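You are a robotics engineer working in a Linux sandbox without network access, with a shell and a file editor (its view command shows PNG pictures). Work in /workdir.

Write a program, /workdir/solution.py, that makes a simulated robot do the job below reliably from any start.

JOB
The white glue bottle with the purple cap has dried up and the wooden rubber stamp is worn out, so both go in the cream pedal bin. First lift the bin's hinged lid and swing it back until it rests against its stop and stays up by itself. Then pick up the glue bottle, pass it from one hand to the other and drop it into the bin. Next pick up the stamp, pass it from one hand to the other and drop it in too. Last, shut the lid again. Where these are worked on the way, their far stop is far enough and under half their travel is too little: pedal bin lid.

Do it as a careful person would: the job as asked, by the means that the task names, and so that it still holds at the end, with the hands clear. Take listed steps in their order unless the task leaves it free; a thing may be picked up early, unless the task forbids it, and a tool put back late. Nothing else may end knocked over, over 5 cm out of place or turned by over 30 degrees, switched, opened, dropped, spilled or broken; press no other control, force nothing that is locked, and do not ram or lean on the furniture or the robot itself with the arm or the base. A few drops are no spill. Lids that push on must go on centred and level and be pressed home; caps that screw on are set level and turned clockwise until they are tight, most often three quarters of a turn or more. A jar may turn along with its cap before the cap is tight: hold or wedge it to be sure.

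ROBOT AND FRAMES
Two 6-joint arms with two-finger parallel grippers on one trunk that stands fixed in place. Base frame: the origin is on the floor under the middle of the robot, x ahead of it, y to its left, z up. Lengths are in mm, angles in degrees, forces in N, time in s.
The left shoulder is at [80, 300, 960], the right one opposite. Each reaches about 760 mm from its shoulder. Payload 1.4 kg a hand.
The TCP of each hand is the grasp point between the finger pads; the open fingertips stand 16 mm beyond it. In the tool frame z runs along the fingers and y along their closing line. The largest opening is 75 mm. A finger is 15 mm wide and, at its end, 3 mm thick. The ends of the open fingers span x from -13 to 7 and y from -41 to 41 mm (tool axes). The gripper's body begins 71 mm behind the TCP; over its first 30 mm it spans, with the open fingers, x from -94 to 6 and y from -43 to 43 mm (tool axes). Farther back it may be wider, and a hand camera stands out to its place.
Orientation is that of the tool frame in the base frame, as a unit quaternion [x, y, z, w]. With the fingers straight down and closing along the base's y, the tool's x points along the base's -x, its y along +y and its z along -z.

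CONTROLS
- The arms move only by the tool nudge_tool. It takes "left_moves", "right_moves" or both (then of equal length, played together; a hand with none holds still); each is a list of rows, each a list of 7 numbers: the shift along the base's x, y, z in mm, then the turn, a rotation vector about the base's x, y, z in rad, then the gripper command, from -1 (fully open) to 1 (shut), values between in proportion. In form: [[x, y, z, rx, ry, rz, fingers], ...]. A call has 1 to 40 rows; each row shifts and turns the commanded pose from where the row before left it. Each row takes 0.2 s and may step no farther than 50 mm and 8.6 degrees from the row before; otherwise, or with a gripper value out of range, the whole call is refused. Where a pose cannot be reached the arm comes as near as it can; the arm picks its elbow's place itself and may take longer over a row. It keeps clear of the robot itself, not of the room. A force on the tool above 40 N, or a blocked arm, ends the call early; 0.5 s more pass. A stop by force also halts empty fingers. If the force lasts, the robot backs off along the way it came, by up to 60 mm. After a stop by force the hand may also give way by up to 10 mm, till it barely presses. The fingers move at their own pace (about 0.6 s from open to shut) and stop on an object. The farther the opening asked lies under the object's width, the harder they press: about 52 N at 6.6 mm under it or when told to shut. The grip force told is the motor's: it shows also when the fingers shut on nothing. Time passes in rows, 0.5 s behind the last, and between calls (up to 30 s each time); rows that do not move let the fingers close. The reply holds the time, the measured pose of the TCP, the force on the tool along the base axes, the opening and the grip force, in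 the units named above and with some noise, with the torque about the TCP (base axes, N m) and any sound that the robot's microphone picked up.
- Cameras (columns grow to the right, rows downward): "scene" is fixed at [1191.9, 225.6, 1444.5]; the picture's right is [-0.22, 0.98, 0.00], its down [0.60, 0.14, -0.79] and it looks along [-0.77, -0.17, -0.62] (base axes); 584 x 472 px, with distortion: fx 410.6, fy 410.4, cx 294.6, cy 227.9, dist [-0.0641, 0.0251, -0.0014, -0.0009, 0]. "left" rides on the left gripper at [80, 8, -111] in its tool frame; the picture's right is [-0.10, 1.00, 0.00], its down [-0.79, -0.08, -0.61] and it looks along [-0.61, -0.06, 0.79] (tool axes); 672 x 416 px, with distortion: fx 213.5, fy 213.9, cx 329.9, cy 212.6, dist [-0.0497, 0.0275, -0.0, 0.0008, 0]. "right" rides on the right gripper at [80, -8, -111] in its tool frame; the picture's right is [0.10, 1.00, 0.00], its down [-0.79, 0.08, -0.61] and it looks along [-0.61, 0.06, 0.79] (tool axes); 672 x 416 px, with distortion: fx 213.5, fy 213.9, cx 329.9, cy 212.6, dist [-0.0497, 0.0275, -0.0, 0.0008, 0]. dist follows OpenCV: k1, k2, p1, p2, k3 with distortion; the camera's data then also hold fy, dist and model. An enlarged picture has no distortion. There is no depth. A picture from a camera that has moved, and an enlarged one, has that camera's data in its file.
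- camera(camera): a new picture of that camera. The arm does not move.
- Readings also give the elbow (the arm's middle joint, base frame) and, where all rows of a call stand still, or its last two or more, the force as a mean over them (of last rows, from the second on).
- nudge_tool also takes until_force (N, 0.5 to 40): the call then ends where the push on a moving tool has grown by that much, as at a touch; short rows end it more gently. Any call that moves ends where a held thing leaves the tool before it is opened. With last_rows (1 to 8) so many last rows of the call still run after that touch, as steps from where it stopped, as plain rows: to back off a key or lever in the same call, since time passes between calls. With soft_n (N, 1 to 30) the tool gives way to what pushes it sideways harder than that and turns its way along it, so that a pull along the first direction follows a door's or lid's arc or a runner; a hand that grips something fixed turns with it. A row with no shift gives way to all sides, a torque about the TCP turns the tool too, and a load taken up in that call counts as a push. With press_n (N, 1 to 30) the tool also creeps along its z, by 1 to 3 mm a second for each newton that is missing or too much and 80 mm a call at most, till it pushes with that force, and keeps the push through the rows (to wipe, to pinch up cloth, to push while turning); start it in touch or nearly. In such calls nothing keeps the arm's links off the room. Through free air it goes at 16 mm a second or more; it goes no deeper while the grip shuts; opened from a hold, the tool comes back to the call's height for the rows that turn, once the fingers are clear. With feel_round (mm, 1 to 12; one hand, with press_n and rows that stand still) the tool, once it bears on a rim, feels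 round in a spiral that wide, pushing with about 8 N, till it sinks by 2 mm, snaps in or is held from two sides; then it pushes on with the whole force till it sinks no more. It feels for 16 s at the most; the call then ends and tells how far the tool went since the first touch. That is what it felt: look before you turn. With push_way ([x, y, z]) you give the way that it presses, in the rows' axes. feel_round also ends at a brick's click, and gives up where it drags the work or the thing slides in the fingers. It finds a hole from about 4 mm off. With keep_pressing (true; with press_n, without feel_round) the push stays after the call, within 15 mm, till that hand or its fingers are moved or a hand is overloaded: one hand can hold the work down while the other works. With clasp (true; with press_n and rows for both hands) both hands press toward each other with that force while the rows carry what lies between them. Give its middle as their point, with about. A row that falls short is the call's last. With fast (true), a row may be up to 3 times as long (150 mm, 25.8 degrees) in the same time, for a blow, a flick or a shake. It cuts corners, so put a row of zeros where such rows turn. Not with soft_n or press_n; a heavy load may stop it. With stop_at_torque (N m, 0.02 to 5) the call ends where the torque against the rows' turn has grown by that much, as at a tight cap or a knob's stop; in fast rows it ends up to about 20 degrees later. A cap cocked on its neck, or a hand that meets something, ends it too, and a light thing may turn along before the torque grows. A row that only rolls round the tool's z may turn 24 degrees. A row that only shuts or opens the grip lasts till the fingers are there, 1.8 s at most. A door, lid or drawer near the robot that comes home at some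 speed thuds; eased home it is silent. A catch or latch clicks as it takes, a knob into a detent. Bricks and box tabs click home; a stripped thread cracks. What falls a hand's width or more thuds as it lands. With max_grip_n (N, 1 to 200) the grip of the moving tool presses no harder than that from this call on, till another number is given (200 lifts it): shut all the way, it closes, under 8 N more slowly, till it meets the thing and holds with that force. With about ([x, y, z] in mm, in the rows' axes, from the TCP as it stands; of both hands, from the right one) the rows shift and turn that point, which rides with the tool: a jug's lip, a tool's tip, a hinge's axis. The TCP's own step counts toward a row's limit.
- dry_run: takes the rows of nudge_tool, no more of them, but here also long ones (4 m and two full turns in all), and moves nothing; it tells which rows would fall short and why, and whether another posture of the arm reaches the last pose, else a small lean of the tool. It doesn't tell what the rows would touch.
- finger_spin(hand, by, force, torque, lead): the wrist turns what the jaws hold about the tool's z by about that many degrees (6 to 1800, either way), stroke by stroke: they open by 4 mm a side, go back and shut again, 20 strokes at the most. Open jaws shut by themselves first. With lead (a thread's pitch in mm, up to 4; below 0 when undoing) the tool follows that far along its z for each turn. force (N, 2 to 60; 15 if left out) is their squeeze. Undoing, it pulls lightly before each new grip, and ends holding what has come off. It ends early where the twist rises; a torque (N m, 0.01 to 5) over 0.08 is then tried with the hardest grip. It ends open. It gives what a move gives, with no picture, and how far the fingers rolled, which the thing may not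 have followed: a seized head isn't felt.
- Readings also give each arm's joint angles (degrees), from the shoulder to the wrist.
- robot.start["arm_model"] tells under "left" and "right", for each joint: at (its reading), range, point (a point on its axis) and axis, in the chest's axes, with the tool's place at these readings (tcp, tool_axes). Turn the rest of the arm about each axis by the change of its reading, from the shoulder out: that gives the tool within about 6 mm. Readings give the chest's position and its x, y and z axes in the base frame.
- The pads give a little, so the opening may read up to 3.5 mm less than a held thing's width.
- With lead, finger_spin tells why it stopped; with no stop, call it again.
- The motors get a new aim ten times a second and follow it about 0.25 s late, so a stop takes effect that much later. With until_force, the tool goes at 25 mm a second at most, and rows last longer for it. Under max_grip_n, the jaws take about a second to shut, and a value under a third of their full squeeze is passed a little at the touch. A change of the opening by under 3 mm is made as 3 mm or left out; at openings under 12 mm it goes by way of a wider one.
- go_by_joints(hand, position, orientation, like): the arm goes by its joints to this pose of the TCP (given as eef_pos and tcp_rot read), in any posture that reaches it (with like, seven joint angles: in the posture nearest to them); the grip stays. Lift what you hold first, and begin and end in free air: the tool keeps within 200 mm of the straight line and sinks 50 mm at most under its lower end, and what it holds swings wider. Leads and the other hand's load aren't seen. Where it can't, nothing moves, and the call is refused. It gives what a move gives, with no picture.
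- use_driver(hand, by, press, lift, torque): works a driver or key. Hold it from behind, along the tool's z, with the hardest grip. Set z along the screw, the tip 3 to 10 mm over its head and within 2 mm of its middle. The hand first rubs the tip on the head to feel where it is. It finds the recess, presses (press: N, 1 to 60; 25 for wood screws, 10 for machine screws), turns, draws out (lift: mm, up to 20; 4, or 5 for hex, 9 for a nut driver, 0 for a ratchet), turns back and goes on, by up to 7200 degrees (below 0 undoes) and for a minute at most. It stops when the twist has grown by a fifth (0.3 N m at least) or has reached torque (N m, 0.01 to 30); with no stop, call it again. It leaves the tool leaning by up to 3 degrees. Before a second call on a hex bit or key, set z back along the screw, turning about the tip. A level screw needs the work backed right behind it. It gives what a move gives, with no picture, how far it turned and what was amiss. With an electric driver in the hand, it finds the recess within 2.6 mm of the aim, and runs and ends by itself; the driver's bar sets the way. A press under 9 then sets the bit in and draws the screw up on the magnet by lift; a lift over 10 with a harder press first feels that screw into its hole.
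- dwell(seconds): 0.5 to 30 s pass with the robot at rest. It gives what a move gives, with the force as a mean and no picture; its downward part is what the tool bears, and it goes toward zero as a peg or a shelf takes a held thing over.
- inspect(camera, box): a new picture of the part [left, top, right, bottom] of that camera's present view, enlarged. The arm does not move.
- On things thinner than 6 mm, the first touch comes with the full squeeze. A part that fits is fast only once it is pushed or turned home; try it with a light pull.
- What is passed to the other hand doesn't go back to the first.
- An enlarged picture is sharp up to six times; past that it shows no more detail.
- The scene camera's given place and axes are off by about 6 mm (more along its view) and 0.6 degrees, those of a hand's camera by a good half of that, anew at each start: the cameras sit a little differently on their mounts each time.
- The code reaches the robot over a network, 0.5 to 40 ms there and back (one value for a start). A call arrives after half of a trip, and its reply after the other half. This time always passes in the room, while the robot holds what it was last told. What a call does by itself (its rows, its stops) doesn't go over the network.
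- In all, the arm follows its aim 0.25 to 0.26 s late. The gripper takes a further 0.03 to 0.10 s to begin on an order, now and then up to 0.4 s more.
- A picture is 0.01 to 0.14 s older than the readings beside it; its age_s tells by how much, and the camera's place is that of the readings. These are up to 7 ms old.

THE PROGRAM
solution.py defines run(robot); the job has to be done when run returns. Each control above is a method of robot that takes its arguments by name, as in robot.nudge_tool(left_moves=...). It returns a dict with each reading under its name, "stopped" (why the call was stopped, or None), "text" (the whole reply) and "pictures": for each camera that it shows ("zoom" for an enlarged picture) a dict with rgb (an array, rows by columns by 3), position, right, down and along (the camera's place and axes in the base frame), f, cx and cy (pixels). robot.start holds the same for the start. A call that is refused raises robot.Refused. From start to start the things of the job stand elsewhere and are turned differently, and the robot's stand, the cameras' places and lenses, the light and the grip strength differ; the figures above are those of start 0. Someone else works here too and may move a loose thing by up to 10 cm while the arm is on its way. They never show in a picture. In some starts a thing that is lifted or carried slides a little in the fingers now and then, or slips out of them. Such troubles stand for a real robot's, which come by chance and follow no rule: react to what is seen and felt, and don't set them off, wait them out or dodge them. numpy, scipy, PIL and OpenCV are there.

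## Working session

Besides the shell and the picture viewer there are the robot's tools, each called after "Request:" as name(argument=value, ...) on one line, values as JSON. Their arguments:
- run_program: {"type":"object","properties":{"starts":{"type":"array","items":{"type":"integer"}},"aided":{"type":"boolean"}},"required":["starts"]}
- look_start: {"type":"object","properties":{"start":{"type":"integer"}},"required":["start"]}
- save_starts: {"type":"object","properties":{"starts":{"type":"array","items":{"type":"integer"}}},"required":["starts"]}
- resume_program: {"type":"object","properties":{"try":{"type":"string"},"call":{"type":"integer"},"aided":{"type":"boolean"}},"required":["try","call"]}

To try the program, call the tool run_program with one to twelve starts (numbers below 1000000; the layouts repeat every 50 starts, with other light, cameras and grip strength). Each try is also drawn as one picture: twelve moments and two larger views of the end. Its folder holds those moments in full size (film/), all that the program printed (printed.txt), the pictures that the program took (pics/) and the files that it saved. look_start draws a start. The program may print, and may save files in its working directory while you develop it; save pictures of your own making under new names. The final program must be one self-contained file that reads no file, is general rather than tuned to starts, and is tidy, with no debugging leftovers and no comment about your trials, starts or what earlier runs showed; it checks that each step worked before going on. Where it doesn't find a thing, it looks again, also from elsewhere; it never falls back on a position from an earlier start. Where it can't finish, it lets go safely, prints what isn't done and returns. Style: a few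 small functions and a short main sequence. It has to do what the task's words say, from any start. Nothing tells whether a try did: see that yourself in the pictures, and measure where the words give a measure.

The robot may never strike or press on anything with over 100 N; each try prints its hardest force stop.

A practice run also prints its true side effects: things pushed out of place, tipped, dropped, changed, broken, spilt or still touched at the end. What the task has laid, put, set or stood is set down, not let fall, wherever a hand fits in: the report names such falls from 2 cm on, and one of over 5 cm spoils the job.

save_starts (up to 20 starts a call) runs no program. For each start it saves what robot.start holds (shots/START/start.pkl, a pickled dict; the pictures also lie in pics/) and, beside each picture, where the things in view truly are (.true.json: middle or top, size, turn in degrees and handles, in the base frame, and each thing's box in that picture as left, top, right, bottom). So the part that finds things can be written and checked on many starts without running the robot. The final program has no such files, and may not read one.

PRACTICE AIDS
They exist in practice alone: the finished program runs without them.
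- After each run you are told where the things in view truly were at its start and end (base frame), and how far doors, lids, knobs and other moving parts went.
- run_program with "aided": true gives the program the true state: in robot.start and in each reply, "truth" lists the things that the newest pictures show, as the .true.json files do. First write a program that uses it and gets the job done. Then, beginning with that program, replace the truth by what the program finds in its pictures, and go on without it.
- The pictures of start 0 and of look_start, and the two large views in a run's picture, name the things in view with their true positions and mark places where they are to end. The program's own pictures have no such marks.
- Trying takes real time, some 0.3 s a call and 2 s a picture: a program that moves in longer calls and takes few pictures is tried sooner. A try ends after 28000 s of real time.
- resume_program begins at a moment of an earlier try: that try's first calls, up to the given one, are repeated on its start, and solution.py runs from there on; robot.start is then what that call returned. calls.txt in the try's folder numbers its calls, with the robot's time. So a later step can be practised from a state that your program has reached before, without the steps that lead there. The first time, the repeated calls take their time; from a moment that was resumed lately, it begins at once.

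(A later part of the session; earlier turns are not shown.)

```bash
cd /workdir; ls -R runs/002_start0 | head -60; cat runs/002_start0/calls.txt; cut -c1-700 runs/002_start0/printed.txt | grep -v '^right\|^chest' | head -150
```

```text
runs/002_start0:
calls.txt
film
film.png
log.pkl
pics
printed.txt
solution.py

runs/002_start0/film:
00_0s.png
01_0s.png
02_0s.png
03_5s.png
04_5s.png
05_5s.png
06_5s.png
07_5s.png
08_5s.png
09_8s.png
10_8s.png
11_8s.png

runs/002_start0/pics:
000_left.json
000_left.png
000_right.json
000_right.png
000_scene.json
000_scene.png
001_zoom.json
001_zoom.png
002_zoom.json
002_zoom.png
003_zoom.json
003_zoom.png
004_zoom.json
004_zoom.png
005_zoom.json
005_zoom.png
011_left.json
011_left.png
015_left.json
015_left.png
1 0.0 s inspect
2 0.1 s inspect
3 0.1 s inspect
4 0.1 s inspect
5 0.1 s inspect
6 2.2 s nudge_tool
7 3.2 s nudge_tool
8 4.1 s nudge_tool
9 5.4 s nudge_tool
10 5.4 s camera
11 5.4 s dry_run
12 6.4 s dwell
13 7.5 s nudge_tool
14 7.6 s camera
dict_keys(['stopped', 'text', 'time', 'left_eef_pos', 'left_tcp_rot', 'left_ft_force', 'left_moment', 'left_finger_gap', 'left_grip_force', 'left_joint angles', 'left_elbow', 'right_eef_pos', 'right_tcp_rot', 'right_ft_force', 'right_moment', 'right_finger_gap', 'right_grip_force', 'right_joint angles', 'right_elbow', 'chest position', 'chest axes', 'truth', 'pictures', 'arm_model'])
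[{'name': 'pedal bin lid', 'centre': [590.0, 221.0, 803.0], 'handles': [[590.0, 357.0, 791.0]], 'moves': 'turns', 'axis': [1.0, 0.0, 0.0], 'pivot': [590.0, 95.0, 789.0], 'now': -0.0, 'shut_open': [0.0, 94.0]}, {'name': 'glue bottle', 'centre': [514.0, -109.0, 802.0], 'size': [66.0, 42.0, 175.0], 'yaw': -162.0, 'tilt': 0, 'foot_top_z': [715.0, 890.0]}, {'name': 'rubber stamp', 'centre': [617.0, -227.0, 754.0], 'size': [62.0, 32.0, 78.0], 'yaw': -130.0, 'tilt': 0, 'foot_top_z': [715.0, 793.0]}, {'name': 'top chest drawer', 'centre': [581.0, -269.0, 608.0], 'handles': [[389.0, -429.0, 633.0], [389.0, -109.0, 633.0]], 'moves': 'slides', 'axis': [-1.0, 0.0, 0.0], 'now': 0.0, 'shut_open': [0.0, 29
## inspect ['zoom'] None
5.85 times; it has an f, cx and cy of its own
## inspect ['zoom'] None
5.89 times; it has an f, cx and cy of its own
## inspect ['zoom'] None
5.97 times; it has an f, cx and cy of its own
## inspect ['zoom'] None
4.90 times; it has an f, cx and cy of its own
## inspect ['zoom'] None
4.87 times; it has an f, cx and cy of its own
{'position': array([1191.9,  225.6, 1444.5]), 'right': array([-0.2215,  0.9752,  0.    ]), 'down': array([ 0.602 ,  0.1368, -0.7867]), 'along': array([-0.7671, -0.1743, -0.6174]), 'f': 2001.4, 'cx': 962.6, 'cy': 535.5, 'age_s': 0.099, 'rgb': (475, 584, 3)}
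## n1 [] None
time: 2.2
left_eef_pos: [395.9, 457.9, 967.4]
left_tcp_rot: [0.002, 1.0, 0.0, 0.005]
left_ft_force: [-5.3, -2.6, -2.4]
left_moment: [0.06, 0.01, 0.05]
left_finger_gap: 75.0
left_grip_force: 0.1
left_joint angles: [-22.6, 31.5, 0.0, 67.0, 80.9, 89.8, -22.8]
left_elbow: [205.9, 361.0, 1185.0]
left joints allow a turn about the tool's z of: [90.0, -150.0]
dict_keys(['stopped', 'text', 'time', 'left_eef_pos', 'left_tcp_rot', 'left_ft_force', 'left_moment', 'left_finger_gap', 'left_grip_force', 'left_joint angles', 'left_elbow', 'right_eef_pos', 'right_tcp_rot', 'right_ft_force', 'right_moment', 'right_finger_gap', 'right_grip_force', 'right_joint angles', 'right_elbow', "left joints allow a turn about the tool's z of", 'chest position', 'chest axes', 'truth', 'pictures'])
## n0 [] None
time: 3.2
left_eef_pos: [396.0, 458.1, 967.5]
left_tcp_rot: [0.002, 1.0, 0.001, 0.005]
left_ft_force: [-4.3, -2.6, -2.3]
left_mean force: [-4.72, -2.63, -2.42]
left_moment: [0.06, -0.02, 0.03]
left_finger_gap: 75.0
left_grip_force: 0.0
left_joint angles: [-22.6, 31.5, 0.0, 67.0, 80.9, 89.8, -22.8]
left_elbow: [205.9, 361.0, 1185.0]
left joints allow a turn about the tool's z of: [90.0, -150.0]
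## n0 [] None
time: 4.1
left_eef_pos: [396.0, 458.2, 967.5]
left_tcp_rot: [0.002, 1.0, 0.001, 0.005]
left_ft_force: [-5.8, -2.0, -2.8]
left_mean force: [-4.6, -2.37, -1.96]
left_moment: [0.06, -0.03, 0.06]
left_finger_gap: 75.0
left_grip_force: 0.0
left_joint angles: [-22.6, 31.5, 0.0, 67.0, 80.9, 89.8, -22.8]
left_elbow: [205.9, 361.0, 1185.0]
left joints allow a turn about the tool's z of: [90.0, -150.0]
## n2 [] None
time: 5.4
left_eef_pos: [440.3, 445.5, 967.4]
left_tcp_rot: [0.004, 1.0, 0.0, 0.006]
left_ft_force: [-8.6, -2.7, -2.9]
left_moment: [0.09, 0.0, -0.03]
left_finger_gap: 75.0
left_grip_force: 0.0
left_joint angles: [-19.0, 42.8, 0.0, 48.4, 88.1, 89.8, -19.5]
left_elbow: [249.1, 365.2, 1153.9]
left hand out of reach, approached as far as the arm can: row 4 (row 4: joint 4 at its end (1 is at the shoulder); short by 17.0 mm and 0.0 degrees)
left joints allow a turn about the tool's z of: [100.0, -140.0]
## cam ['left'] None
taken
[{'name': 'pedal bin lid', 'centre': [590.0, 221.0, 803.0], 'handles': [[590.0, 357.0, 791.0]], 'moves': 'turns', 'axis': [1.0, 0.0, 0.0], 'pivot': [590.0, 95.0, 789.0], 'now': -0.0, 'shut_open': [0.0, 94.0]}, {'name': 'glue bottle', 'centre': [514.0, -109.0, 802.0], 'size': [66.0, 42.0, 175.0], 'yaw': -162.0, 'tilt': 0, 'foot_top_z': [715.0, 890.0]}, {'name': 'rubber stamp', 'centre': [617.0, -227.0, 754.0], 'size': [62.0, 32.0, 78.0], 'yaw': -130.0, 'tilt': 0, 'foot_top_z': [715.0, 793.0]}, {'name': 'top chest drawer', 'centre': [581.0, -269.0, 608.0], 'handles': [[389.0, -429.0, 633.0], [389.0, -109.0, 633.0]], 'moves': 'slides', 'axis': [-1.0, 0.0, 0.0], 'now': 0.0, 'shut_open': [0.0, 29
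{'stopped': None, 'text': 'left hand would fall short: row 1 (row 1: joint 4 at its end (1 is at the shoulder); short by 398.0 mm and 0.0 degrees; no clear posture reaches the last pose from here)', 'left hand would fall short': 'row 1 (row 1: joint 4 at its end (1 is at the shoulder); short by 398.0 mm and 0.0 degrees; no clear posture reaches the last pose from here)', 'truth': [{'name': 'pedal bin lid', 'centre': [590.0, 221.0, 803.0], 'handles': [[590.0, 357.0, 791.0]], 'moves': 'turns', 'axis': [1.0, 0.0, 0.0], 'pivot': [590.0, 95.0, 789.0], 'now': -0.0, 'shut_open': [0.0, 94.0]}, {'name': 'glue bottle', 'centre': [514.0, -109.0, 802.0], 'size': [66.0, 42.0, 175.0], 'yaw': -162.0, 'tilt
## dwell [] None
time: 6.4
left_eef_pos: [440.4, 445.5, 967.5]
left_tcp_rot: [0.004, 1.0, 0.0, 0.006]
left_ft_force: [-6.6, -2.0, -2.4]
left_mean force: [-6.61, -1.95, -2.37]
left_moment: [0.05, -0.05, 0.0]
left_finger_gap: 75.0
left_grip_force: 0.1
left_joint angles: [-19.0, 42.8, 0.0, 48.4, 88.1, 89.8, -19.5]
left_elbow: [249.1, 365.2, 1153.9]
## shut [] None
time: 7.5
left_eef_pos: [441.0, 444.7, 965.5]
left_tcp_rot: [0.004, 1.0, -0.001, 0.006]
left_ft_force: [1.4, 1.4, 0.3]
left_mean force: [-0.12, 0.14, 0.19]
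left_moment: [-0.03, -0.02, 0.0]
left_finger_gap: 0.0
left_grip_force: 40.4
left_joint angles: [-18.9, 42.7, 0.0, 49.1, 87.5, 89.7, -19.4]
left_elbow: [248.0, 364.1, 1154.0]
left joints allow a turn about the tool's z of: [100.0, -140.0]
## cam ['left'] None
taken
```

View /workdir/runs/002_start0/film.png

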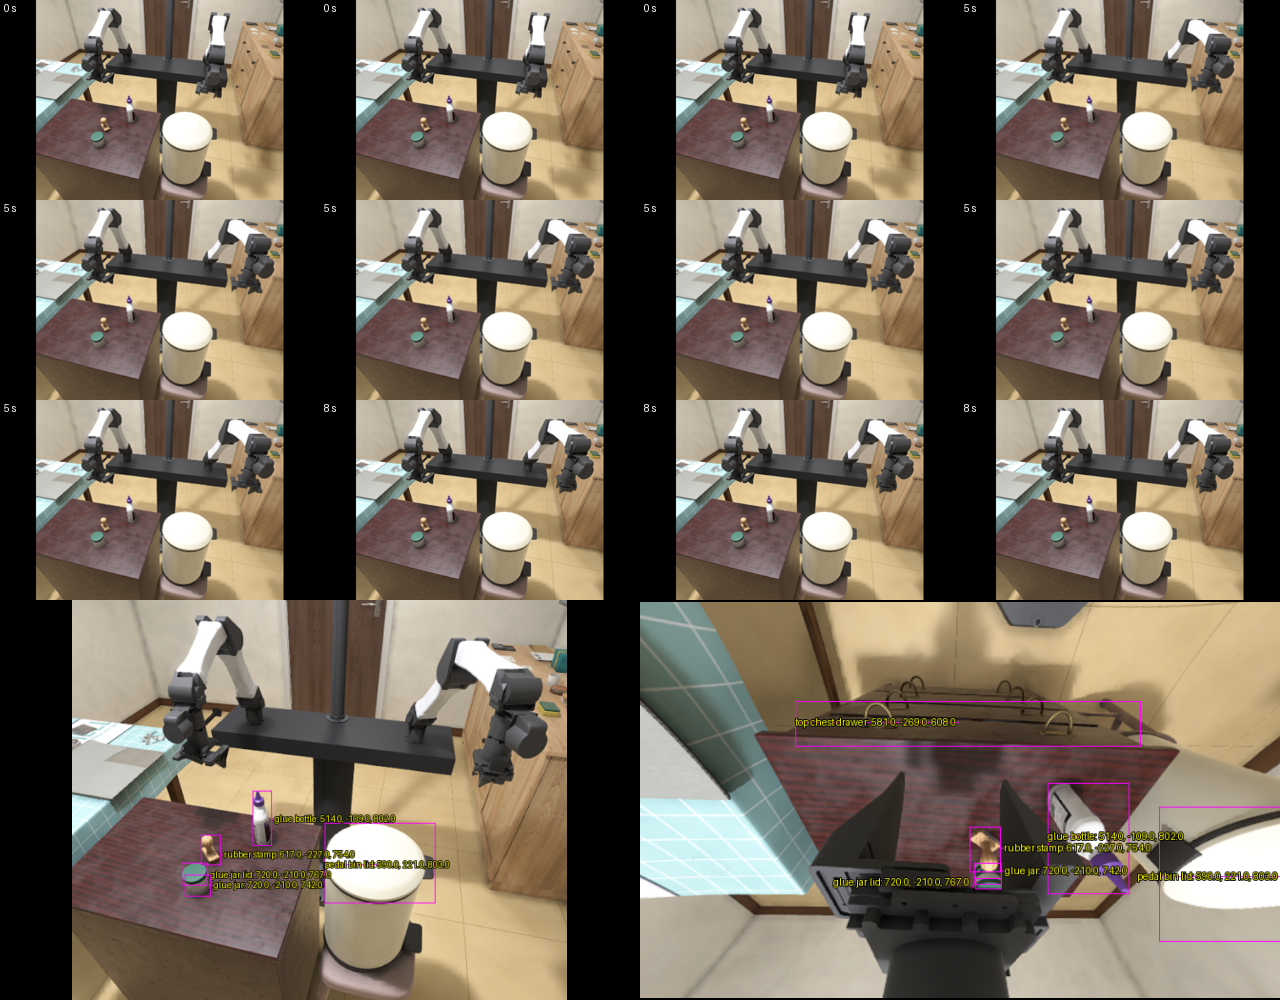

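```bash
cd /workdir; cat > dev/tile.py <<'E'
import sys,cv2,numpy as np,os
out=sys.argv[1]; n=int(sys.argv[2]); fs=sys.argv[3:]
ims=[cv2.imread(f) for f in fs]
H=max(i.shape[0] for i in ims); W=max(i.shape[1] for i in ims)
o=[]
for f,i in zip(fs,ims):
    c=np.zeros((H,W,3),np.uint8); c[:i.shape[0],:i.shape[1]]=i
    cv2.putText(c,os.path.basename(f)[:-4],(5,20),0,0.6,(0,0,255),2); o.append(c)
while len(o)%n: o.append(o[0]*0)
m=np.vstack([np.hstack(o[k:k+n]) for k in range(0,len(o),n)])
s=float(os.environ.get('S',1))
if s!=1: m=cv2.resize(m,None,fx=s,fy=s,interpolation=cv2.INTER_AREA)
cv2.imwrite(out,m)
E
python3 dev/tile.py view/a.png 3 runs/002_start0/pics/00[1-5]_zoom.png runs/002_start0/pics/015_left.png
```

```text
(no output)
```

View /workdir/view/a.png

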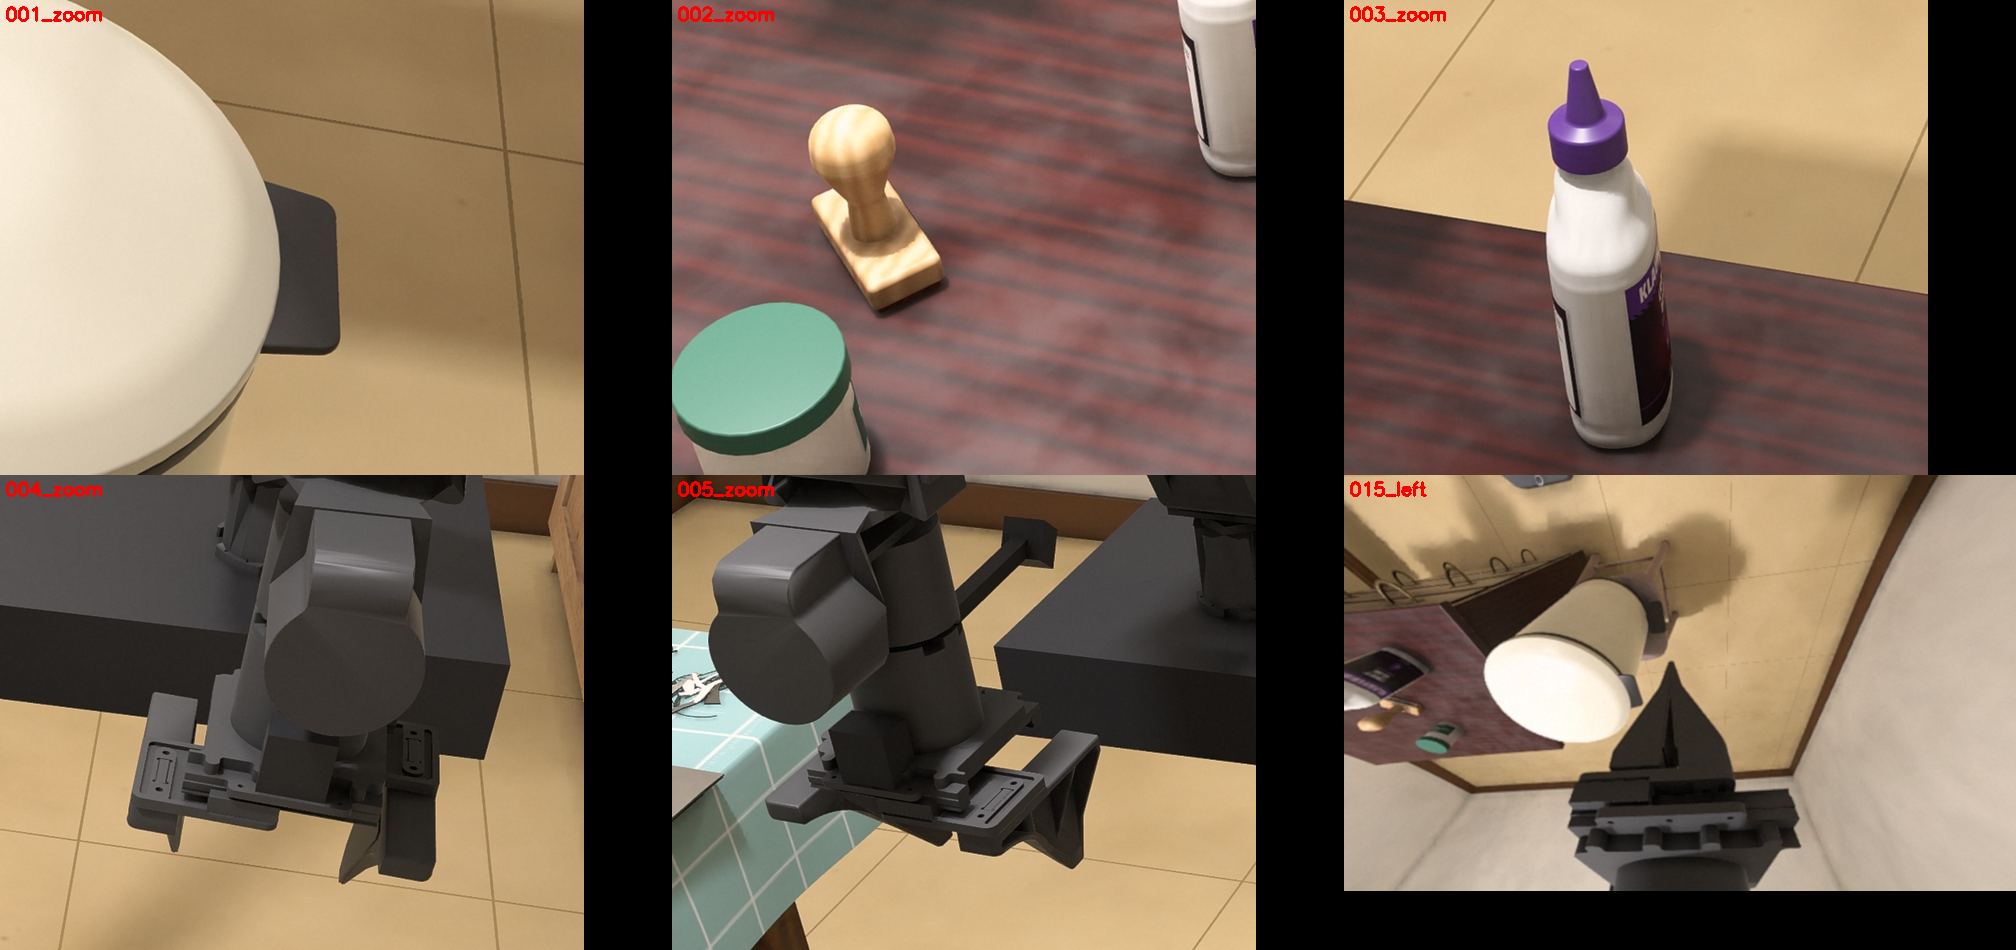

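```bash
cd /workdir; cat > dev/lib.py <<'E'
import numpy as np, cv2, json, pickle
from scipy.spatial.transform import Rotation as Rot
from scipy.optimize import least_squares
np.set_printoptions(precision=1,suppress=True,linewidth=170)
def start(i): return pickle.load(open(f'/workdir/shots/{i}/start.pkl','rb'))
def truth(i,cams=('left','right','scene')):
    T={}
    for c in cams:
        for t in json.load(open(f'/workdir/shots/{i}/pics/000_{c}.true.json'))['things']: T[t['name']]=t
    return T
def loadpic(path):
    p=json.load(open(path[:-4]+'.json'))
    p={k:(np.array(v) if isinstance(v,list) else v) for k,v in p.items()}
    p['rgb']=cv2.imread(path)[:,:,::-1].copy(); return p
def camR(p): return Rot.from_matrix(np.array([p['right'],p['down'],p['along']]).T).as_matrix()
def proj(p,X,R=None,t=None):
    R=camR(p) if R is None else R; t=p['position'] if t is None else t
    c=(np.asarray(X,float)-t)@R
    x,y=c[...,0]/c[...,2],c[...,1]/c[...,2]
    k1,k2,p1,p2,k3=p.get('dist',np.zeros(5)); r=x*x+y*y; g=1+k1*r+k2*r*r+k3*r**3
    u=x*g+2*p1*x*y+p2*(r+2*x*x); v=y*g+p1*(r+2*y*y)+2*p2*x*y
    return np.stack([p['f']*u+p['cx'],p.get('fy',p['f'])*v+p['cy']],-1)
def ray(p,uv):
    K=np.array([[p['f'],0,p['cx']],[0,p.get('fy',p['f']),p['cy']],[0,0,1]])
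    n=cv2.undistortPointsIter(np.asarray(uv,float).reshape(-1,1,2),K,np.array(p.get('dist',np.zeros(5)),float),None,None,(3,50,1e-9)).reshape(-1,2)
    d=np.c_[n,np.ones(len(n))]@camR(p).T
    return (d/np.linalg.norm(d,axis=1)[:,None]).reshape(np.shape(uv)[:-1]+(3,))
def onz(p,uv,z):
    d=ray(p,uv); return p['position']+d*((z-p['position'][2])/d[...,2:3])
class Kin:
    def __init__(s,m):
        k=[0,1,3,4,5,6]
        s.at=np.radians(m['at'])[k]; s.lo,s.hi=np.radians(m['range'])[k].T
        s.pt=np.array(m['point'])[k]+[0,0,960]; s.ax=np.array(m['axis'])[k]; s.ax/=np.linalg.norm(s.ax,axis=1)[:,None]
        s.p=np.array(m['tcp'])+[0,0,960]; s.R=Rot.from_matrix(np.array(m['tool_axes']).T).as_matrix()
    def fk(s,q):
        Rs=Rot.from_rotvec(s.ax*(q-s.at)[:,None]).as_matrix()
        R=np.eye(3);t=np.zeros(3);P=[];A=[]
        for i in range(6):
            P.append(R@s.pt[i]+t);A.append(R@s.ax[i])
            t=t+R@(s.pt[i]-Rs[i]@s.pt[i]);R=R@Rs[i]
        return R@s.p+t,R@s.R,np.array(P),np.array(A)
    def ik(s,p,R,q=None,n=60):
        q=s.at.copy() if q is None else q.copy()
        for _ in range(n):
            p1,R1,P,A=s.fk(q)
            e=np.r_[p-p1,200*Rot.from_matrix(R@R1.T).as_rotvec()]
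            if np.linalg.norm(e)<.1: break
            J=np.c_[np.cross(A,p1-P),200*A].T
            d=J.T@np.linalg.solve(J@J.T+25*np.eye(6),e)
            d*=min(1,.4/np.abs(d).max())
            q=np.clip(q+d,s.lo,s.hi)
        return q,np.linalg.norm(e)
E
cat > dev/t1.py <<'E'
from lib import *
for i in range(20):
    s=start(i)
    for c in ('scene','left','right'):
        p=s['pictures'][c]; T=truth(i,[c]); out=[]
        for n in ('glue jar lid','glue jar','rubber stamp'):
            if n in T and 'box' in T[n]:
                b=np.array(T[n]['box']); m=(b[:2]+b[2:])/2
                d=ray(p,m); e=np.array(T[n]['centre'])-p['position']; e/=np.linalg.norm(e)
                out.append(np.degrees(np.cross(d,e)))
        print(i,c,*out)
L=pickle.load(open('/workdir/runs/002_start0/log.pkl','rb'))
K=Kin(start(0)['arm_model']['left'])
for t,r in L:
    if 'left_eef_pos' in r:
        p,R,_,_=K.fk(np.radians(r['left_joint angles'])[[0,1,3,4,5,6]])
        print(p-r['left_eef_pos'],np.degrees((Rot.from_matrix(R)*Rot.from_quat(r['left_tcp_rot']).inv()).as_rotvec()))
    else: print(t,r.keys())
E
cd dev; python3 t1.py
```

```text
0 scene [-0.5  0.6 -0.1] [-0.9  1.2 -0.1] [-0.9  0.9  0.1]
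0 left [-1.4 -0.4 -1.6] [-1.9 -0.8 -1.4] [-1.5  0.1 -2. ]
0 right [-0.6 -1.7 -1.8] [-0.8 -1.7 -1.9] [-0.3 -1.5 -0.9]
1 scene [ 0.6 -0.2 -0.3] [-0.   0.3 -0.2] [ 0.2 -0.2 -0. ]
1 left [ 1.1 -0.6  2.8] [ 0.3 -1.3  2.9] [-0.1 -0.8  1.7]
1 right [2.  0.3 3.3] [ 2.5 -1.   2.9] [3.1 0.4 2.8]
2 scene [-0.4  0.1  0.2] [-0.8  0.7  0.2] [-0.7  0.4  0.4]
2 left [ 0.   0.1 -0.2] [ 0.1 -0.7  1.6] [0.5 0.1 0.1]
2 right [-0.9  1.  -1.4] [-0.5 -0.6 -0.9] [-0.1 -0.1 -0.1]
3 scene [-0.1  0.2 -0.1] [-0.7  0.2 -0.2] [-0.5  0.1 -0.1]
3 left [-2.2 -0.9 -1.2] [-2.7 -1.1 -1.6] [-1.9 -0.7 -0.7]
3 right [ 0.2 -2.2 -0.6] [ 0.5 -3.7 -0.7] [-0.6 -1.7 -0.6]
4 scene [-0.7 -0.5  0.3] [-0.8  0.4  0.2] [-0.7 -0.   0.4]
4 left [2.5 0.2 2.8] [ 1.8 -0.4  3.1]
4 right [-0.8 -1.8 -1.5] [-0.7 -3.9 -1.5] [ 0.2 -1.1  0.7]
5 scene [-0.5  0.5 -0.2] [-1.1  0.9 -0.3] [-0.8  0.5 -0. ]
5 left [ 1.1 -0.7  3.2] [ 0.8 -1.   3.2] [ 3.1 -1.6  7. ]
5 right [ 0.3 -0.2  0.3] [ 0.6 -2.3  0.3] [-0.7 -1.6  0.5]
6 scene [-0.4  0.4 -0.4] [-0.9  0.5 -0.4] [-0.6  0.5 -0.3]
6 left [-0.1 -0.6  1.4] [-0.4 -1.   1.6] [ 4.8 -0.2  4.2]
6 right [ 0.5 -1.5  0.6] [ 0.8 -3.   0.7] [ 0.1 -2.   0.6]
7 scene [ 0.4 -0.2 -0.1] [-0.   0.1 -0.1] [ 0.2 -0.2  0.1]
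7 left [ 1.   1.2 -1.2] [ 0.6  0.9 -1.1] [ 1.3  0.8 -1.2]
7 right [ 1.6 -1.9  1.6] [ 2.4 -2.6  2.4] [-0.9 -2.2 -0.1]
8 scene [-0.6 -0.1  0.2] [-1.1  0.2  0.2] [-0.8  0.2  0.3]
8 left [-0.6 -0.2 -0.7] [-1.1 -0.4 -0.7] [-2.2 -0.5 -0.3]
8 right [1.2 0.3 2. ] [ 1.5 -1.1  1.5] [ 1.2 -1.4  0.1]
9 scene [-0.3 -0.2  0.2] [-0.8  0.1  0.1] [-0.5  0.   0.2]
9 left [2.  1.2 0.3] [1.1 0.5 0.5] [ 0.5  0.3 -0.3]
9 right [ 0.7 -2.   0.1] [ 0.9 -3.6 -0.2] [ 1.  -0.8 -0.1]
10 scene [ 0.3  0.1 -0.3] [-0.2  0.5 -0.4] [-0.   0.2 -0.2]
10 left [-0.4 -1.6  2.7] [-0.9 -2.1  2.8] [ 1.1 -2.7  5. ]
10 right [2.4 0.9 3.8] [ 2.7 -0.6  2.8] [-0.1  1.8  1.4]
11 scene [-0.5 -0.1  0.4] [-0.9  0.5  0.4] [-0.8  0.3  0.4]
11 left [ 0.6 -0.6  2.4] [ 0.2 -1.2  2.9] [ 0.6 -0.1  0.8]
11 right [1.3 1.7 2.3] [1.4 0.1 2. ] [0.5 0.2 0.5]
12 scene [-0.2 -0.1  0.1] [-0.7  0.3  0.1] [-0.5  0.1  0.2]
12 left [ 1.  -0.1  1.4] [ 0.6 -0.4  1.6] [ 6.1 -0.6  5.7]
12 right [ 0.7 -0.2  0.9] [ 1.  -2.3  0.7] [-1.1 -2.1 -0. ]
13 scene [-0.1 -0.3  0.5] [-0.7 -0.2  0.4] [-0.3 -0.3  0.6]
13 left [ 1.2  1.3 -1.5] [ 0.7  1.  -1.3] [ 1.8  1.1 -1.4]
13 right [-0.   1.1  0.2] [ 0.4 -0.9  0.4] [0.2 0.3 0.1]
14 scene [-0.1  0.1 -0. ] [-0.6  0.5 -0. ] [-0.4  0.   0.2]
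14 left [-0.1 -0.1 -0. ] [-0.5 -0.2 -0.1] [-0.7 -0.3 -0. ]
14 right [-0.2 -2.3 -1.2] [-0.  -4.1 -1.7] [ 0.4 -5.2 -2.1]
15 scene [ 0.   0.4 -0.4] [-0.4  0.6 -0.4] [-0.2  0.6 -0.4]
15 left [-1.1 -1.8  2.4] [-1.5 -2.2  2.4] [-1.9 -1.9  2.3]
15 right [-0.6  0.  -0.9] [-0.2 -1.9 -1. ] [ 0.5 -1.9 -0.6]
16 scene [-0.1 -0.3  0.1] [-0.4  0.4  0.1] [-0.3  0.2  0.2]
16 left [-1.6  0.3 -2.1]
16 right [0.3 0.6 0.7] [ 0.6 -1.4  0.2] [-0.  -3.5 -2.1]
17 scene [-0.1  0.5 -0.5] [-0.6  0.7 -0.5] [-0.3  0.4 -0.4]
17 left [ 0.2  0.7 -1.4] [-0.2  0.6 -1.6] [ 1.4  0.7 -0.7]
17 right [-0.7 -0.9 -1.5] [-0.4 -2.6 -1.1] [-2.  -1.7 -1.2]
18 scene [-0.4 -0.4  0.4] [-1.  -0.3  0.3] [-0.7 -0.3  0.5]
18 left [ 0.5  1.3 -2.3] [-0.2  1.  -2.3] [ 0.9  1.1 -2.1]
18 right [ 1.3 -1.3  1.2] [ 1.7 -3.2  0.8] [ 0.7 -1.8  0.5]
19 scene [-0.   0.3 -0.4] [-0.5  0.5 -0.5] [-0.2  0.3 -0.3]
19 left [-1.  -1.6  2.3] [-1.2 -1.8  2.2] [ 3.6 -1.7  6.6]
19 right [-1.   0.2 -1.6] [-0.9 -1.8 -1.6] [-1.6 -0.5 -0.6]
inspect dict_keys(['stopped', 'text', '5.85 times; it has an f, cx and cy of its own', 'truth', 'pictures'])
inspect dict_keys(['stopped', 'text', '5.89 times; it has an f, cx and cy of its own', 'truth', 'pictures'])
inspect dict_keys(['stopped', 'text', '5.97 times; it has an f, cx and cy of its own', 'truth', 'pictures'])
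inspect dict_keys(['stopped', 'text', '4.90 times; it has an f, cx and cy of its own', 'truth', 'pictures'])
inspect dict_keys(['stopped', 'text', '4.87 times; it has an f, cx and cy of its own', 'truth', 'pictures'])
[ 0.2 -0.1  0.1] [ 0. -0.  0.]
[ 0.1 -0.3  0. ] [-0.1 -0.   0. ]
[ 0.1 -0.4  0. ] [-0.1 -0.   0. ]
[-0.2  0.3  0.4] [ 0. -0. -0.]
cam dict_keys(['stopped', 'text', 'taken', 'truth', 'pictures'])
[-0.3  0.3  0.3] [ 0. -0. -0.]
[-0.3  0.2  0. ] [ 0.1 -0.1 -0. ]
cam dict_keys(['stopped', 'text', 'taken', 'truth', 'pictures'])
```

```bash
cd /workdir; cat > dev/base.py <<'E'
import numpy as np, pickle, time, cv2
from scipy.spatial.transform import Rotation as Rot
np.set_printoptions(precision=1,suppress=True,linewidth=170)
def unit(v): return np.asarray(v,float)/np.linalg.norm(v)
def turn(axis,deg): return Rot.from_rotvec(unit(axis)*np.radians(deg)).as_matrix()
def frame(z,x):
    z=unit(z); y=unit(np.cross(z,x)); return np.array([np.cross(y,z),y,z]).T
def aim(az,pitch,roll=0):
    return turn([0,0,1],az)@turn([0,1,0],pitch)@frame([1,0,0],[0,0,-1])@turn([0,0,1],roll)
def camR(p): return Rot.from_matrix(np.array([p['right'],p['down'],p['along']]).T).as_matrix()
def proj(p,X):
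    c=(np.asarray(X,float)-p['position'])@camR(p)
    x,y=c[...,0]/c[...,2],c[...,1]/c[...,2]
    k1,k2,p1,p2,k3=p.get('dist',np.zeros(5)); r=x*x+y*y; g=1+k1*r+k2*r*r+k3*r**3
    u=x*g+2*p1*x*y+p2*(r+2*x*x); v=y*g+p1*(r+2*y*y)+2*p2*x*y
    return np.stack([p['f']*u+p['cx'],p.get('fy',p['f'])*v+p['cy']],-1)
class B:
    def __init__(s,robot):
        s.r=robot; s.now=robot.start; s.gap={'left':75,'right':75}; s.log=[]; s.T={}; s.tr(robot.start)
        s.cmd={h:s.pose(h) for h in s.gap}; s.cams=dict(robot.start.get('pictures',{}))
    def tr(s,r):
        for t in r.get('truth',[]): s.T[t['name']]=t
    def pose(s,h): return np.array(s.now[h+'_eef_pos']),Rot.from_quat(s.now[h+'_tcp_rot']).as_matrix()
    def go(s,h,poses,gap=None,step=30,deg=7,tag='',**kw):
        if gap is not None: s.gap[h]=gap
        g=1-2*s.gap[h]/75
        p,R=s.cmd[h]; rows=[]
        for p1,R1 in poses:
            d=np.array(p1)-p; w=Rot.from_matrix(R1@R.T).as_rotvec()
            n=int(max(1,np.ceil(np.linalg.norm(d)/step),np.ceil(np.degrees(np.linalg.norm(w))/deg)))
            rows+=[[*map(float,d/n),*map(float,w/n),g]]*n; p,R=np.array(p1,float),R1
        if not rows: rows=[[0]*6+[g]]
        for k in range(0,len(rows),40):
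            s.now=s.r.nudge_tool(**{h+'_moves':rows[k:k+40]},**kw)
        q,Q=s.pose(h)
        odd=[l for l in s.now['text'].split('\n') if not l.startswith(('left_','right_','chest','time')) and 'allow' not in l]
        print(tag,h,'t',s.now['time'],'at',q,'err',q-p,np.degrees(Rot.from_matrix(Q@R.T).as_rotvec()),'F',s.now[h+'_ft_force'],'gap',s.now[h+'_finger_gap'],s.now[h+'_grip_force'],'q',s.now[h+'_joint angles'],s.now['stopped'] or '',odd or '')
        s.cmd[h]=(p,R)
        if s.now['stopped'] or any('reach' in o for o in odd): s.cmd[h]=(q,Q)
    def cam(s,c,tag=''):
        r=s.r.camera(camera=c); s.tr(r); p=r['pictures'][c]; s.cams[c]=p; s.log.append((tag,c,p,s.now)); return p
    def zoom(s,c,X,rad,tag=''):
        p=s.cams[c]; u,v=proj(p,X); H,W=p['rgb'].shape[:2]
        h=min(H/2,max(H/12,rad*p['f']/((np.array(X)-p['position'])@p['along']))); w=h*W/H
        u=np.clip(u,w,W-w); v=np.clip(v,h,H-h)
        r=s.r.inspect(camera=c,box=[int(u-w),int(v-h),int(u+w),int(v+h)]); s.tr(r); p=r['pictures']['zoom']; s.log.append((tag,c+'z',p,s.now)); return p
    def save(s): pickle.dump(s.log,open('log.pkl','wb'))
E
cat > dev/p2.py <<'E'
def run(robot):
    b=B(robot)
    try:
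        # side views of the gripper, by the other hand and the scene camera
        b.go('right',[([400,-300,1000],aim(0,45))])
        b.go('left',[([400,300,1000],aim(0,45))])
        b.go('left',[([520,200,1080],aim(0,0))])
        b.go('right',[([480,-100,1050],aim(75,30))])
        for roll,gap in ((0,75),(90,75),(90,30),(-90,75)):
            b.go('left',[([520,200,1080],aim(0,0,roll))],gap=gap)
            b.cam('right'); b.zoom('right',[430,200,1090],130); b.zoom('scene',[430,200,1090],130)
        b.go('right',[([400,-300,1000],aim(0,45))])
        st=np.array(b.T['rubber stamp']['centre']); bo=np.array(b.T['glue bottle']['centre'])
        for p,R in (([400,-200,800],aim(20,35)),([480,-350,830],aim(60,60))):
            b.go('right',[(p,R)]); b.cam('right'); b.zoom('right',bo,110); b.zoom('right',st,60)
        b.go('left',[([480,420,900],aim(-25,0,-90))])
        tab=np.array(b.T['pedal bin lid']['handles'][0])
        for p,R in ((tab+[-60,40,60],aim(-25,0,-90)),(tab+[-60,40,0],aim(-25,0,-90))):
            b.go('left',[(p,R)]); b.cam('left'); b.zoom('left',tab,60); b.zoom('scene',tab,110)
    finally: b.save()
E
cat dev/base.py dev/p2.py > solution.py; cd dev; python3 -c "
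from lib import *
exec(open('base.py').read())
s=start(0)
K={h:Kin(s['arm_model'][h]) for h in ('left','right')}
print(aim(-25,0,-90))
for h,p,R in [('left',[520,200,1080],aim(0,0)),('right',[480,-100,1050],aim(75,30)),('right',[400,-200,800],aim(20,35)),('right',[480,-350,830],aim(60,60)),('left',[530,397,791],aim(-25,0,-90)),('left',[430,340,791],aim(-25,0,-90)),('left',[480,420,900],aim(-25,0,-90))]:
    q,e=K[h].ik(np.array(p),R); print(np.degrees(q),e)
"
```

```text
[[-0.4  0.   0.9]
 [-0.9  0.  -0.4]
 [-0.  -1.   0. ]]
[ 18.8  -3.4 130.4 -37.  108.8  -0. ] 0.0020988928842431993
[ 11.9  17.6  82.1  42.2  39.5 -44.5] 0.038131036423838555
[ 14.7  17.5 156.9 -49.2  85.7  -3. ] 0.057624985621133704
[-12.6  34.   95.5  40.6  61.5 -70.1] 0.0004646893914339733
[-31.5  72.7 109.7 -88.   33.5  90. ] 18.19017482677628
[-32.3  72.8 141.2 -88.   32.7  89.9] 148.398878479829
[-38.6  47.3 127.9 -85.2  26.4  90. ] 0.003199575084680023
```

```bash
cd /workdir/dev; cat > t2.py <<'E'
from lib import *
exec(open('base.py').read())
s=start(0)
K={h:Kin(s['arm_model'][h]) for h in ('left','right')}
k=K['left']
for psi0,t0,psi1,t1 in [(90,15,30,0),(75,15,30,0),(60,15,30,0),(60,20,30,0),(45,20,30,0),(75,20,35,0),(70,12,35,0),(90,20,40,-20)]:
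    print(psi0,t0,psi1,t1)
    for bx,by in [(490,170),(490,270),(590,170),(590,270)]:
        q=None;m=[];Q=[]
        piv=np.array([bx,by-125,789])
        for th,back in [(0,60),(0,0),(10,0),(20,0),(40,0),(60,0),(80,0),(94,0),(94,50)]:
            f=th/94; L=turn([1,0,0],th)
            R=L@aim(-(psi0+(psi1-psi0)*f),t0+(t1-t0)*f,-90)
            q,e=k.ik(piv+L@[0,275,2]-back*R[:,2],R,q)
            m.append(np.degrees(min((q-k.lo).min(),(k.hi-q).min())) if e<1 else -e);Q.append(np.degrees(q))
        print('  ',bx,by,np.array(m),Q[1].round(),Q[-2].round())
E
python3 t2.py
```

```text
90 15 30 0
   490 170 [-191.3 -160.1  -25.9   21.7   46.5   52.4   53.8   50.2   46.7] [-21.  89.  25.  85.  25. -54.] [ 43.  20.  78.  31. 128.  22.]
   490 270 [-211.3 -193.5 -158.3  -49.7   29.1   47.8   57.9   59.6   56.2] [-31.  87.  25.  81.  33. -63.] [ 31.   6.  97.  22. 118.  13.]
   590 170 [-133.1 -103.   -58.1  -31.1 -426.7 -541.8 -598.9 -594.6 -600.5] [-18.  97.   9.  88.  22. -41.] [ 36. 118.   2.  88. 125.  22.]
   590 270 [-172.3 -148.6 -104.5  -65.1  -13.8   38.4   52.5   63.    59.7] [-26.  95.   9.  88.  28. -53.] [ 24.  26.  72.  25. 113.   9.]
75 15 30 0
   490 170 [-76.9   9.5  20.8  28.7  50.2  60.5  57.5  50.2  46.7] [-23.  79.  51.  79.  17. -30.] [ 43.  20.  78.  31. 128.  22.]
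   490 270 [-161.4 -127.5  -48.1   20.1   43.    56.7   61.4   59.6   56.2] [-34.  87.  31.  81.  23. -49.] [ 31.   6.  97.  22. 118.  13.]
   590 170 [ -70.9  -42.    11.8 -308.5 -446.  -553.2 -601.  -594.8 -600.6] [-19.  90.  25.  76.  16. -12.] [ 36. 118.   2.  88. 125.  22.]
   590 270 [-132.8  -97.8  -53.1  -26.4   37.4   50.1   56.9   63.    59.7] [-28.  89.  25.  79.  19. -34.] [ 24.  26.  72.  25. 113.   9.]
60 15 30 0
   490 170 [13.2 13.8 22.3 31.7 54.2 68.3 61.1 50.2 46.7] [-25.  58.  96.   8.  16.  19.] [ 43.  20.  78.  31. 128.  22.]
   490 270 [-53.5  14.1  19.7  26.5  44.3  65.4  65.   59.6  56.2] [-36.  78.  51.  72.  16. -22.] [ 31.   6.  97.  22. 118.  13.]
   590 170 [13.3 15.8 24.6 34.1 55.6 63.  55.4 44.1 48.2] [-20.  73.  65.  10.  18.  33.] [ 35.  42.  46.  38. 122.  16.]
   590 270 [-43.  -25.3  20.4  28.6  47.3  60.8  61.3  63.   59.7] [-30.  90.  25.  62.  15.   3.] [ 24.  26.  72.  25. 113.   9.]
60 20 30 0
   490 170 [18.1 18.7 26.8 35.7 57.4 66.8 60.5 50.2 46.7] [-24.  56.  95.  14.  21.  16.] [ 43.  20.  78.  31. 128.  22.]
   490 270 [-11.5  18.7  24.2  30.7  47.6  64.4  64.6  59.6  56.2] [-35.  73.  58.  63.  21. -15.] [ 31.   6.  97.  22. 118.  13.]
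   590 170 [18.4 20.3 28.8 37.9 58.6 61.3 54.7 44.1 48.2] [-20.  72.  62.  20.  22.  28.] [ 35.  42.  46.  38. 122.  16.]
   590 270 [-37.8 -24.6  25.   32.6  50.5  59.6  60.9  63.   59.7] [-30.  89.  25.  63.  20.   3.] [ 24.  26.  72.  25. 113.   9.]
45 20 30 0
   490 170 [21.2 26.2 33.6 42.1 52.8 63.8 63.6 50.2 46.7] [-25.  51. 117. -31.  28.  47.] [ 43.  20.  78.  31. 128.  22.]
   490 270 [18.  19.6 26.1 33.2 50.5 62.9 68.2 59.6 56.2] [-37.  57.  95.   7.  22.  23.] [ 31.   6.  97.  22. 118.  13.]
   590 170 [25.2 29.8 37.1 45.2 64.1 70.5 59.3 44.1 48.2] [-20.  62.  90. -21.  32.  54.] [ 35.  42.  46.  38. 122.  16.]
   590 270 [19.7 22.7 29.7 37.1 54.1 69.5 65.2 63.  59.7] [-30.  70.  67.   7.  25.  38.] [ 24.  26.  72.  25. 113.   9.]
75 20 35 0
   490 170 [-29.4  19.3  25.3  32.7  52.6  54.3  49.8  47.1  39.8] [-23.  73.  59.  69.  21. -22.] [ 42.  24.  70.  41. 125.  25.]
   490 270 [-145.6 -109.2   -6.    20.3   42.1   50.7   54.2   57.3   49.8] [-33.  87.  28.  83.  27. -42.] [ 30.   9.  90.  31. 116.  15.]
   590 170 [ -38.2  -37.3   -3.  -315.3 -445.4 -547.6 -595.6 -592.3 -601.5] [-19. 100.   2.  86.  20.  -9.] [ 35. 118.   2.  88. 122.  23.]
   590 270 [ -82.2  -65.1  -43.7  -28.6 -428.6 -531.3 -590.  -590.6 -600.9] [-28.  93.  13.  82.  22. -13.] [ 25. 118.   2.  88. 113.  18.]
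70 12 35 0
   490 170 [-41.9  10.7  17.9  26.6  48.5  59.3  52.1  47.1  39.8] [-24.  73.  65.  62.  13. -20.] [ 42.  24.  70.  41. 125.  25.]
   490 270 [-174.3 -132.1    1.9   25.    41.1   55.    56.1   57.3   49.8] [-35.  91.  26.  85.  19. -48.] [ 30.   9.  90.  31. 116.  15.]
   590 170 [-41.7 -14.   18.6  28.1  49.8  51.6  43.3  16.7  32. ] [-20.  91.  25.  62.  12.   2.] [ 34.  54.  19.  58. 120.  18.]
   590 270 [-119.1  -77.2  -42.4  -11.6   40.3   47.9   50.2   51.9   48.3] [-29.  90.  25.  78.  15. -27.] [ 24.  30.  62.  36. 112.  11.]
90 20 40 -20
   490 170 [-169.  -135.3  -22.4   15.9   40.3   50.3   53.2   54.    48.6] [-20.  88.  25.  87.  28. -46.] [34. 18. 77. 34. 99. 19.]
   490 270 [-190.5 -169.7 -152.8 -109.2   18.3   40.2   51.7   57.2   50.5] [-30.  86.  25.  81.  35. -57.] [21.  7. 91. 31. 89. 10.]
   590 170 [-119.2  -91.   -60.   -35.  -407.  -517.1 -594.  -616.5 -627.6] [-17.  96.   8.  88.  25. -36.] [ 28. 118.   2.  88.  95.  18.]
   590 270 [-158.6 -134.3 -104.8  -74.3  -26.7 -496.6 -572.5 -600.6 -613.9] [-26.  95.   8.  88.  31. -48.] [ 16. 118.   2.  88.  85.  11.]
```

```bash
cd /workdir; sed -i 's/aim(-25,0,-90)/aim(-42,18,-90)/g; s/tab+\[-60,40,60\]/tab+[-40,40,60]/; s/tab+\[-60,40,0\]/tab+[-50,50,0]/' dev/p2.py; cat dev/base.py dev/p2.py > solution.py
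```

```text
(no output)
```

Request:
run_program(starts=[0], aided=true)

```text
start 0: the program ran to its end; ended at 31 s after 38 calls; force stops 0; side effects: none; picture: runs/003_start0/film.png
truly, at the start (base frame, mm): pedal bin lid middle [590.0, 221.0, 803.0], turned to -0.0 degrees (shut 0.0, open 94.0); glue bottle middle [514.0, -109.0, 802.0], turned -162.0 degrees; rubber stamp middle [617.0, -227.0, 754.0], turned -130.0 degrees; top chest drawer middle [581.0, -269.0, 608.0], slid to 0.0 (shut 0.0, open 290.0); glue jar lid middle [720.0, -210.0, 767.0], turned -90.0 degrees; glue jar middle [720.0, -210.0, 742.0], turned -90.0 degrees; pedal bin middle [590.0, 220.0, 612.0], turned 180.0 degrees
truly, at the end (base frame, mm): pedal bin lid middle [590.0, 221.0, 803.0], turned to -0.0 degrees (shut 0.0, open 94.0); glue bottle middle [514.0, -109.0, 802.0], turned -162.0 degrees; rubber stamp middle [617.0, -227.0, 754.0], turned -130.0 degrees; top chest drawer middle [581.0, -269.0, 608.0], slid to 0.0 (shut 0.0, open 290.0); glue jar lid middle [720.0, -210.0, 767.0], turned -90.0 degrees; glue jar middle [720.0, -210.0, 742.0], turned -90.0 degrees; pedal middle [590.0, 370.0, 479.0], turned to -0.0 degrees (shut 0.0, open 6.0); pedal bin middle [590.0, 220.0, 612.0], turned 180.0 degrees; second chest drawer middle [581.0, -269.0, 465.0], slid to 0.0 (shut 0.0, open 290.0)
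truly, parts that move: pedal bin lid turns from 0 (shut) to 94 (open) degrees: -0 at the start, -0 to -0 on the way, -0 at the end; top chest drawer slides from 0 (shut) to 290 (open) mm: 0 at the start, 0 to 0 on the way, 0 at the end; second chest drawer slides from 0 (shut) to 290 (open) mm: 0 at the start, 0 to 0 on the way, 0 at the end; pedal turns from 0 (shut) to 6 (open) degrees: -0 at the start, -0 to -0 on the way, -0 at the end
 right t 1.9 at [ 399.4 -300.2  999.1] err [-0.6 -0.2 -0.9] [-0.1  0.5  0.1] F [3.4, 0.6, 3.0] gap 75.0 0.1 q [0.0, -15.3, 0.0, 122.1, 28.7, 90.0, -0.1]  
 left t 3.9 at [400.  299.  999.9] err [ 0.  -1.  -0.1] [-0.3  0.1 -0.2] F [4.5, -0.2, 2.7] gap 75.0 0.0 q [0.0, -15.5, 0.0, 122.2, 28.3, 89.6, 0.0]  
 left t 5.8 at [ 518.7  200.2 1082. ] err [-1.3  0.2  2. ] [-0.3  0.  -0.3] F [-2.5, 2.8, 0.9] gap 75.0 0.2 q [18.7, -3.9, 0.0, 130.4, -36.6, 108.4, 0.3]  
 right t 8.5 at [ 480.4 -102.3 1050.6] err [ 0.4 -2.3  0.6] [-0.3 -0.4 -0.9] F [-7.9, 0.4, -4.7] gap 75.0 0.2 q [11.9, 16.9, 0.0, 82.8, 41.5, 40.2, -44.0]  
 left t 9.2 at [ 518.7  200.1 1081.8] err [-1.3  0.1  1.8] [-0.3  0.  -0.3] F [-0.7, 0.4, 2.4] gap 75.0 0.0 q [18.7, -3.9, 0.0, 130.4, -36.6, 108.3, 0.3]  
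 left t 12.5 at [ 520.1  200.7 1082.4] err [0.1 0.7 2.4] [-0.3 -0.2 -0.1] F [3.7, -1.2, 0.8] gap 75.0 0.0 q [25.9, 5.1, 0.0, 132.7, -48.0, 115.8, -89.7]  
 left t 13.7 at [ 519.9  200.2 1082.5] err [-0.1  0.2  2.5] [-0.3 -0.2 -0.1] F [0.9, 0.3, 1.0] gap 30.4 0.2 q [26.0, 5.1, 0.0, 132.7, -48.1, 115.9, -89.8]  
 left t 19.4 at [ 519.5  198.5 1083.9] err [-0.5 -1.5  3.9] [ 0.4 -0.3  0.3] F [-0.7, -0.4, 1.6] gap 75.0 0.1 q [11.3, -1.0, 0.0, 138.7, -48.0, 101.6, 89.5]  
 right t 22.2 at [ 401.9 -299.4 1000.7] err [1.9 0.6 0.7] [ 0.1 -0.4  0.6] F [4.9, 0.7, 2.4] gap 75.0 0.0 q [-0.1, -15.4, 0.0, 122.3, 27.7, 89.5, -0.4]  
 right t 24.5 at [ 402.5 -201.4  803.3] err [ 2.5 -1.4  3.3] [ 0.3 -0.5 -0.5] F [2.1, 1.5, -0.1] gap 75.0 0.0 q [14.4, 16.8, 0.0, 156.7, -48.9, 85.8, -2.7]  
 right t 26.5 at [ 478.6 -348.2  832.9] err [-1.4  1.8  2.9] [ 0.2 -0.3 -0.1] F [-8.3, 4.3, 0.1] gap 75.0 0.0 q [-12.5, 33.2, 0.0, 96.3, 40.4, 61.3, -69.9]  
 left t 29.1 at [479.6 418.9 901.4] err [-0.4 -1.1  1.4] [ 0.3 -0.1  0.5] F [-4.4, -6.6, 0.9] gap 75.0 0.1 q [-37.8, 37.4, 0.0, 103.5, 9.5, 21.0, 31.1]  
 left t 30.2 at [546.9 396.7 855.6] err [-3.1 -0.3  4.6] [-0.1 -0.2 -0. ] F [-5.8, -2.9, 2.6] gap 75.0 0.1 q [-30.5, 50.5, 0.0, 94.8, -8.5, 24.7, 45.8]  
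 left t 31.4 at [539.  405.6 793.5] err [-1.  -1.4  2.5] [0.1 0.4 0.5] F [-4.2, -3.5, 3.0] gap 75.0 0.0 q [-32.0, 59.6, 0.0, 93.6, -13.5, 24.5, 43.3]
```

```bash
cd /workdir; ls runs/003_start0/pics/*.png | xargs -n1 basename | tr '\n' ' '; F=($(ls runs/003_start0/pics/*.png)); python3 dev/tile.py view/a.png 3 ${F[@]:3:12}; python3 dev/tile.py view/b.png 3 ${F[@]:15:12}
```

```text
000_left.png 000_right.png 000_scene.png 007_right.png 008_zoom.png 009_zoom.png 012_right.png 013_zoom.png 014_zoom.png 016_right.png 017_zoom.png 018_zoom.png 021_right.png 022_zoom.png 023_zoom.png 027_right.png 028_zoom.png 029_zoom.png 031_right.png 032_zoom.png 033_zoom.png 037_left.png 038_zoom.png 039_zoom.png 041_left.png 042_zoom.png 043_zoom.png 
```

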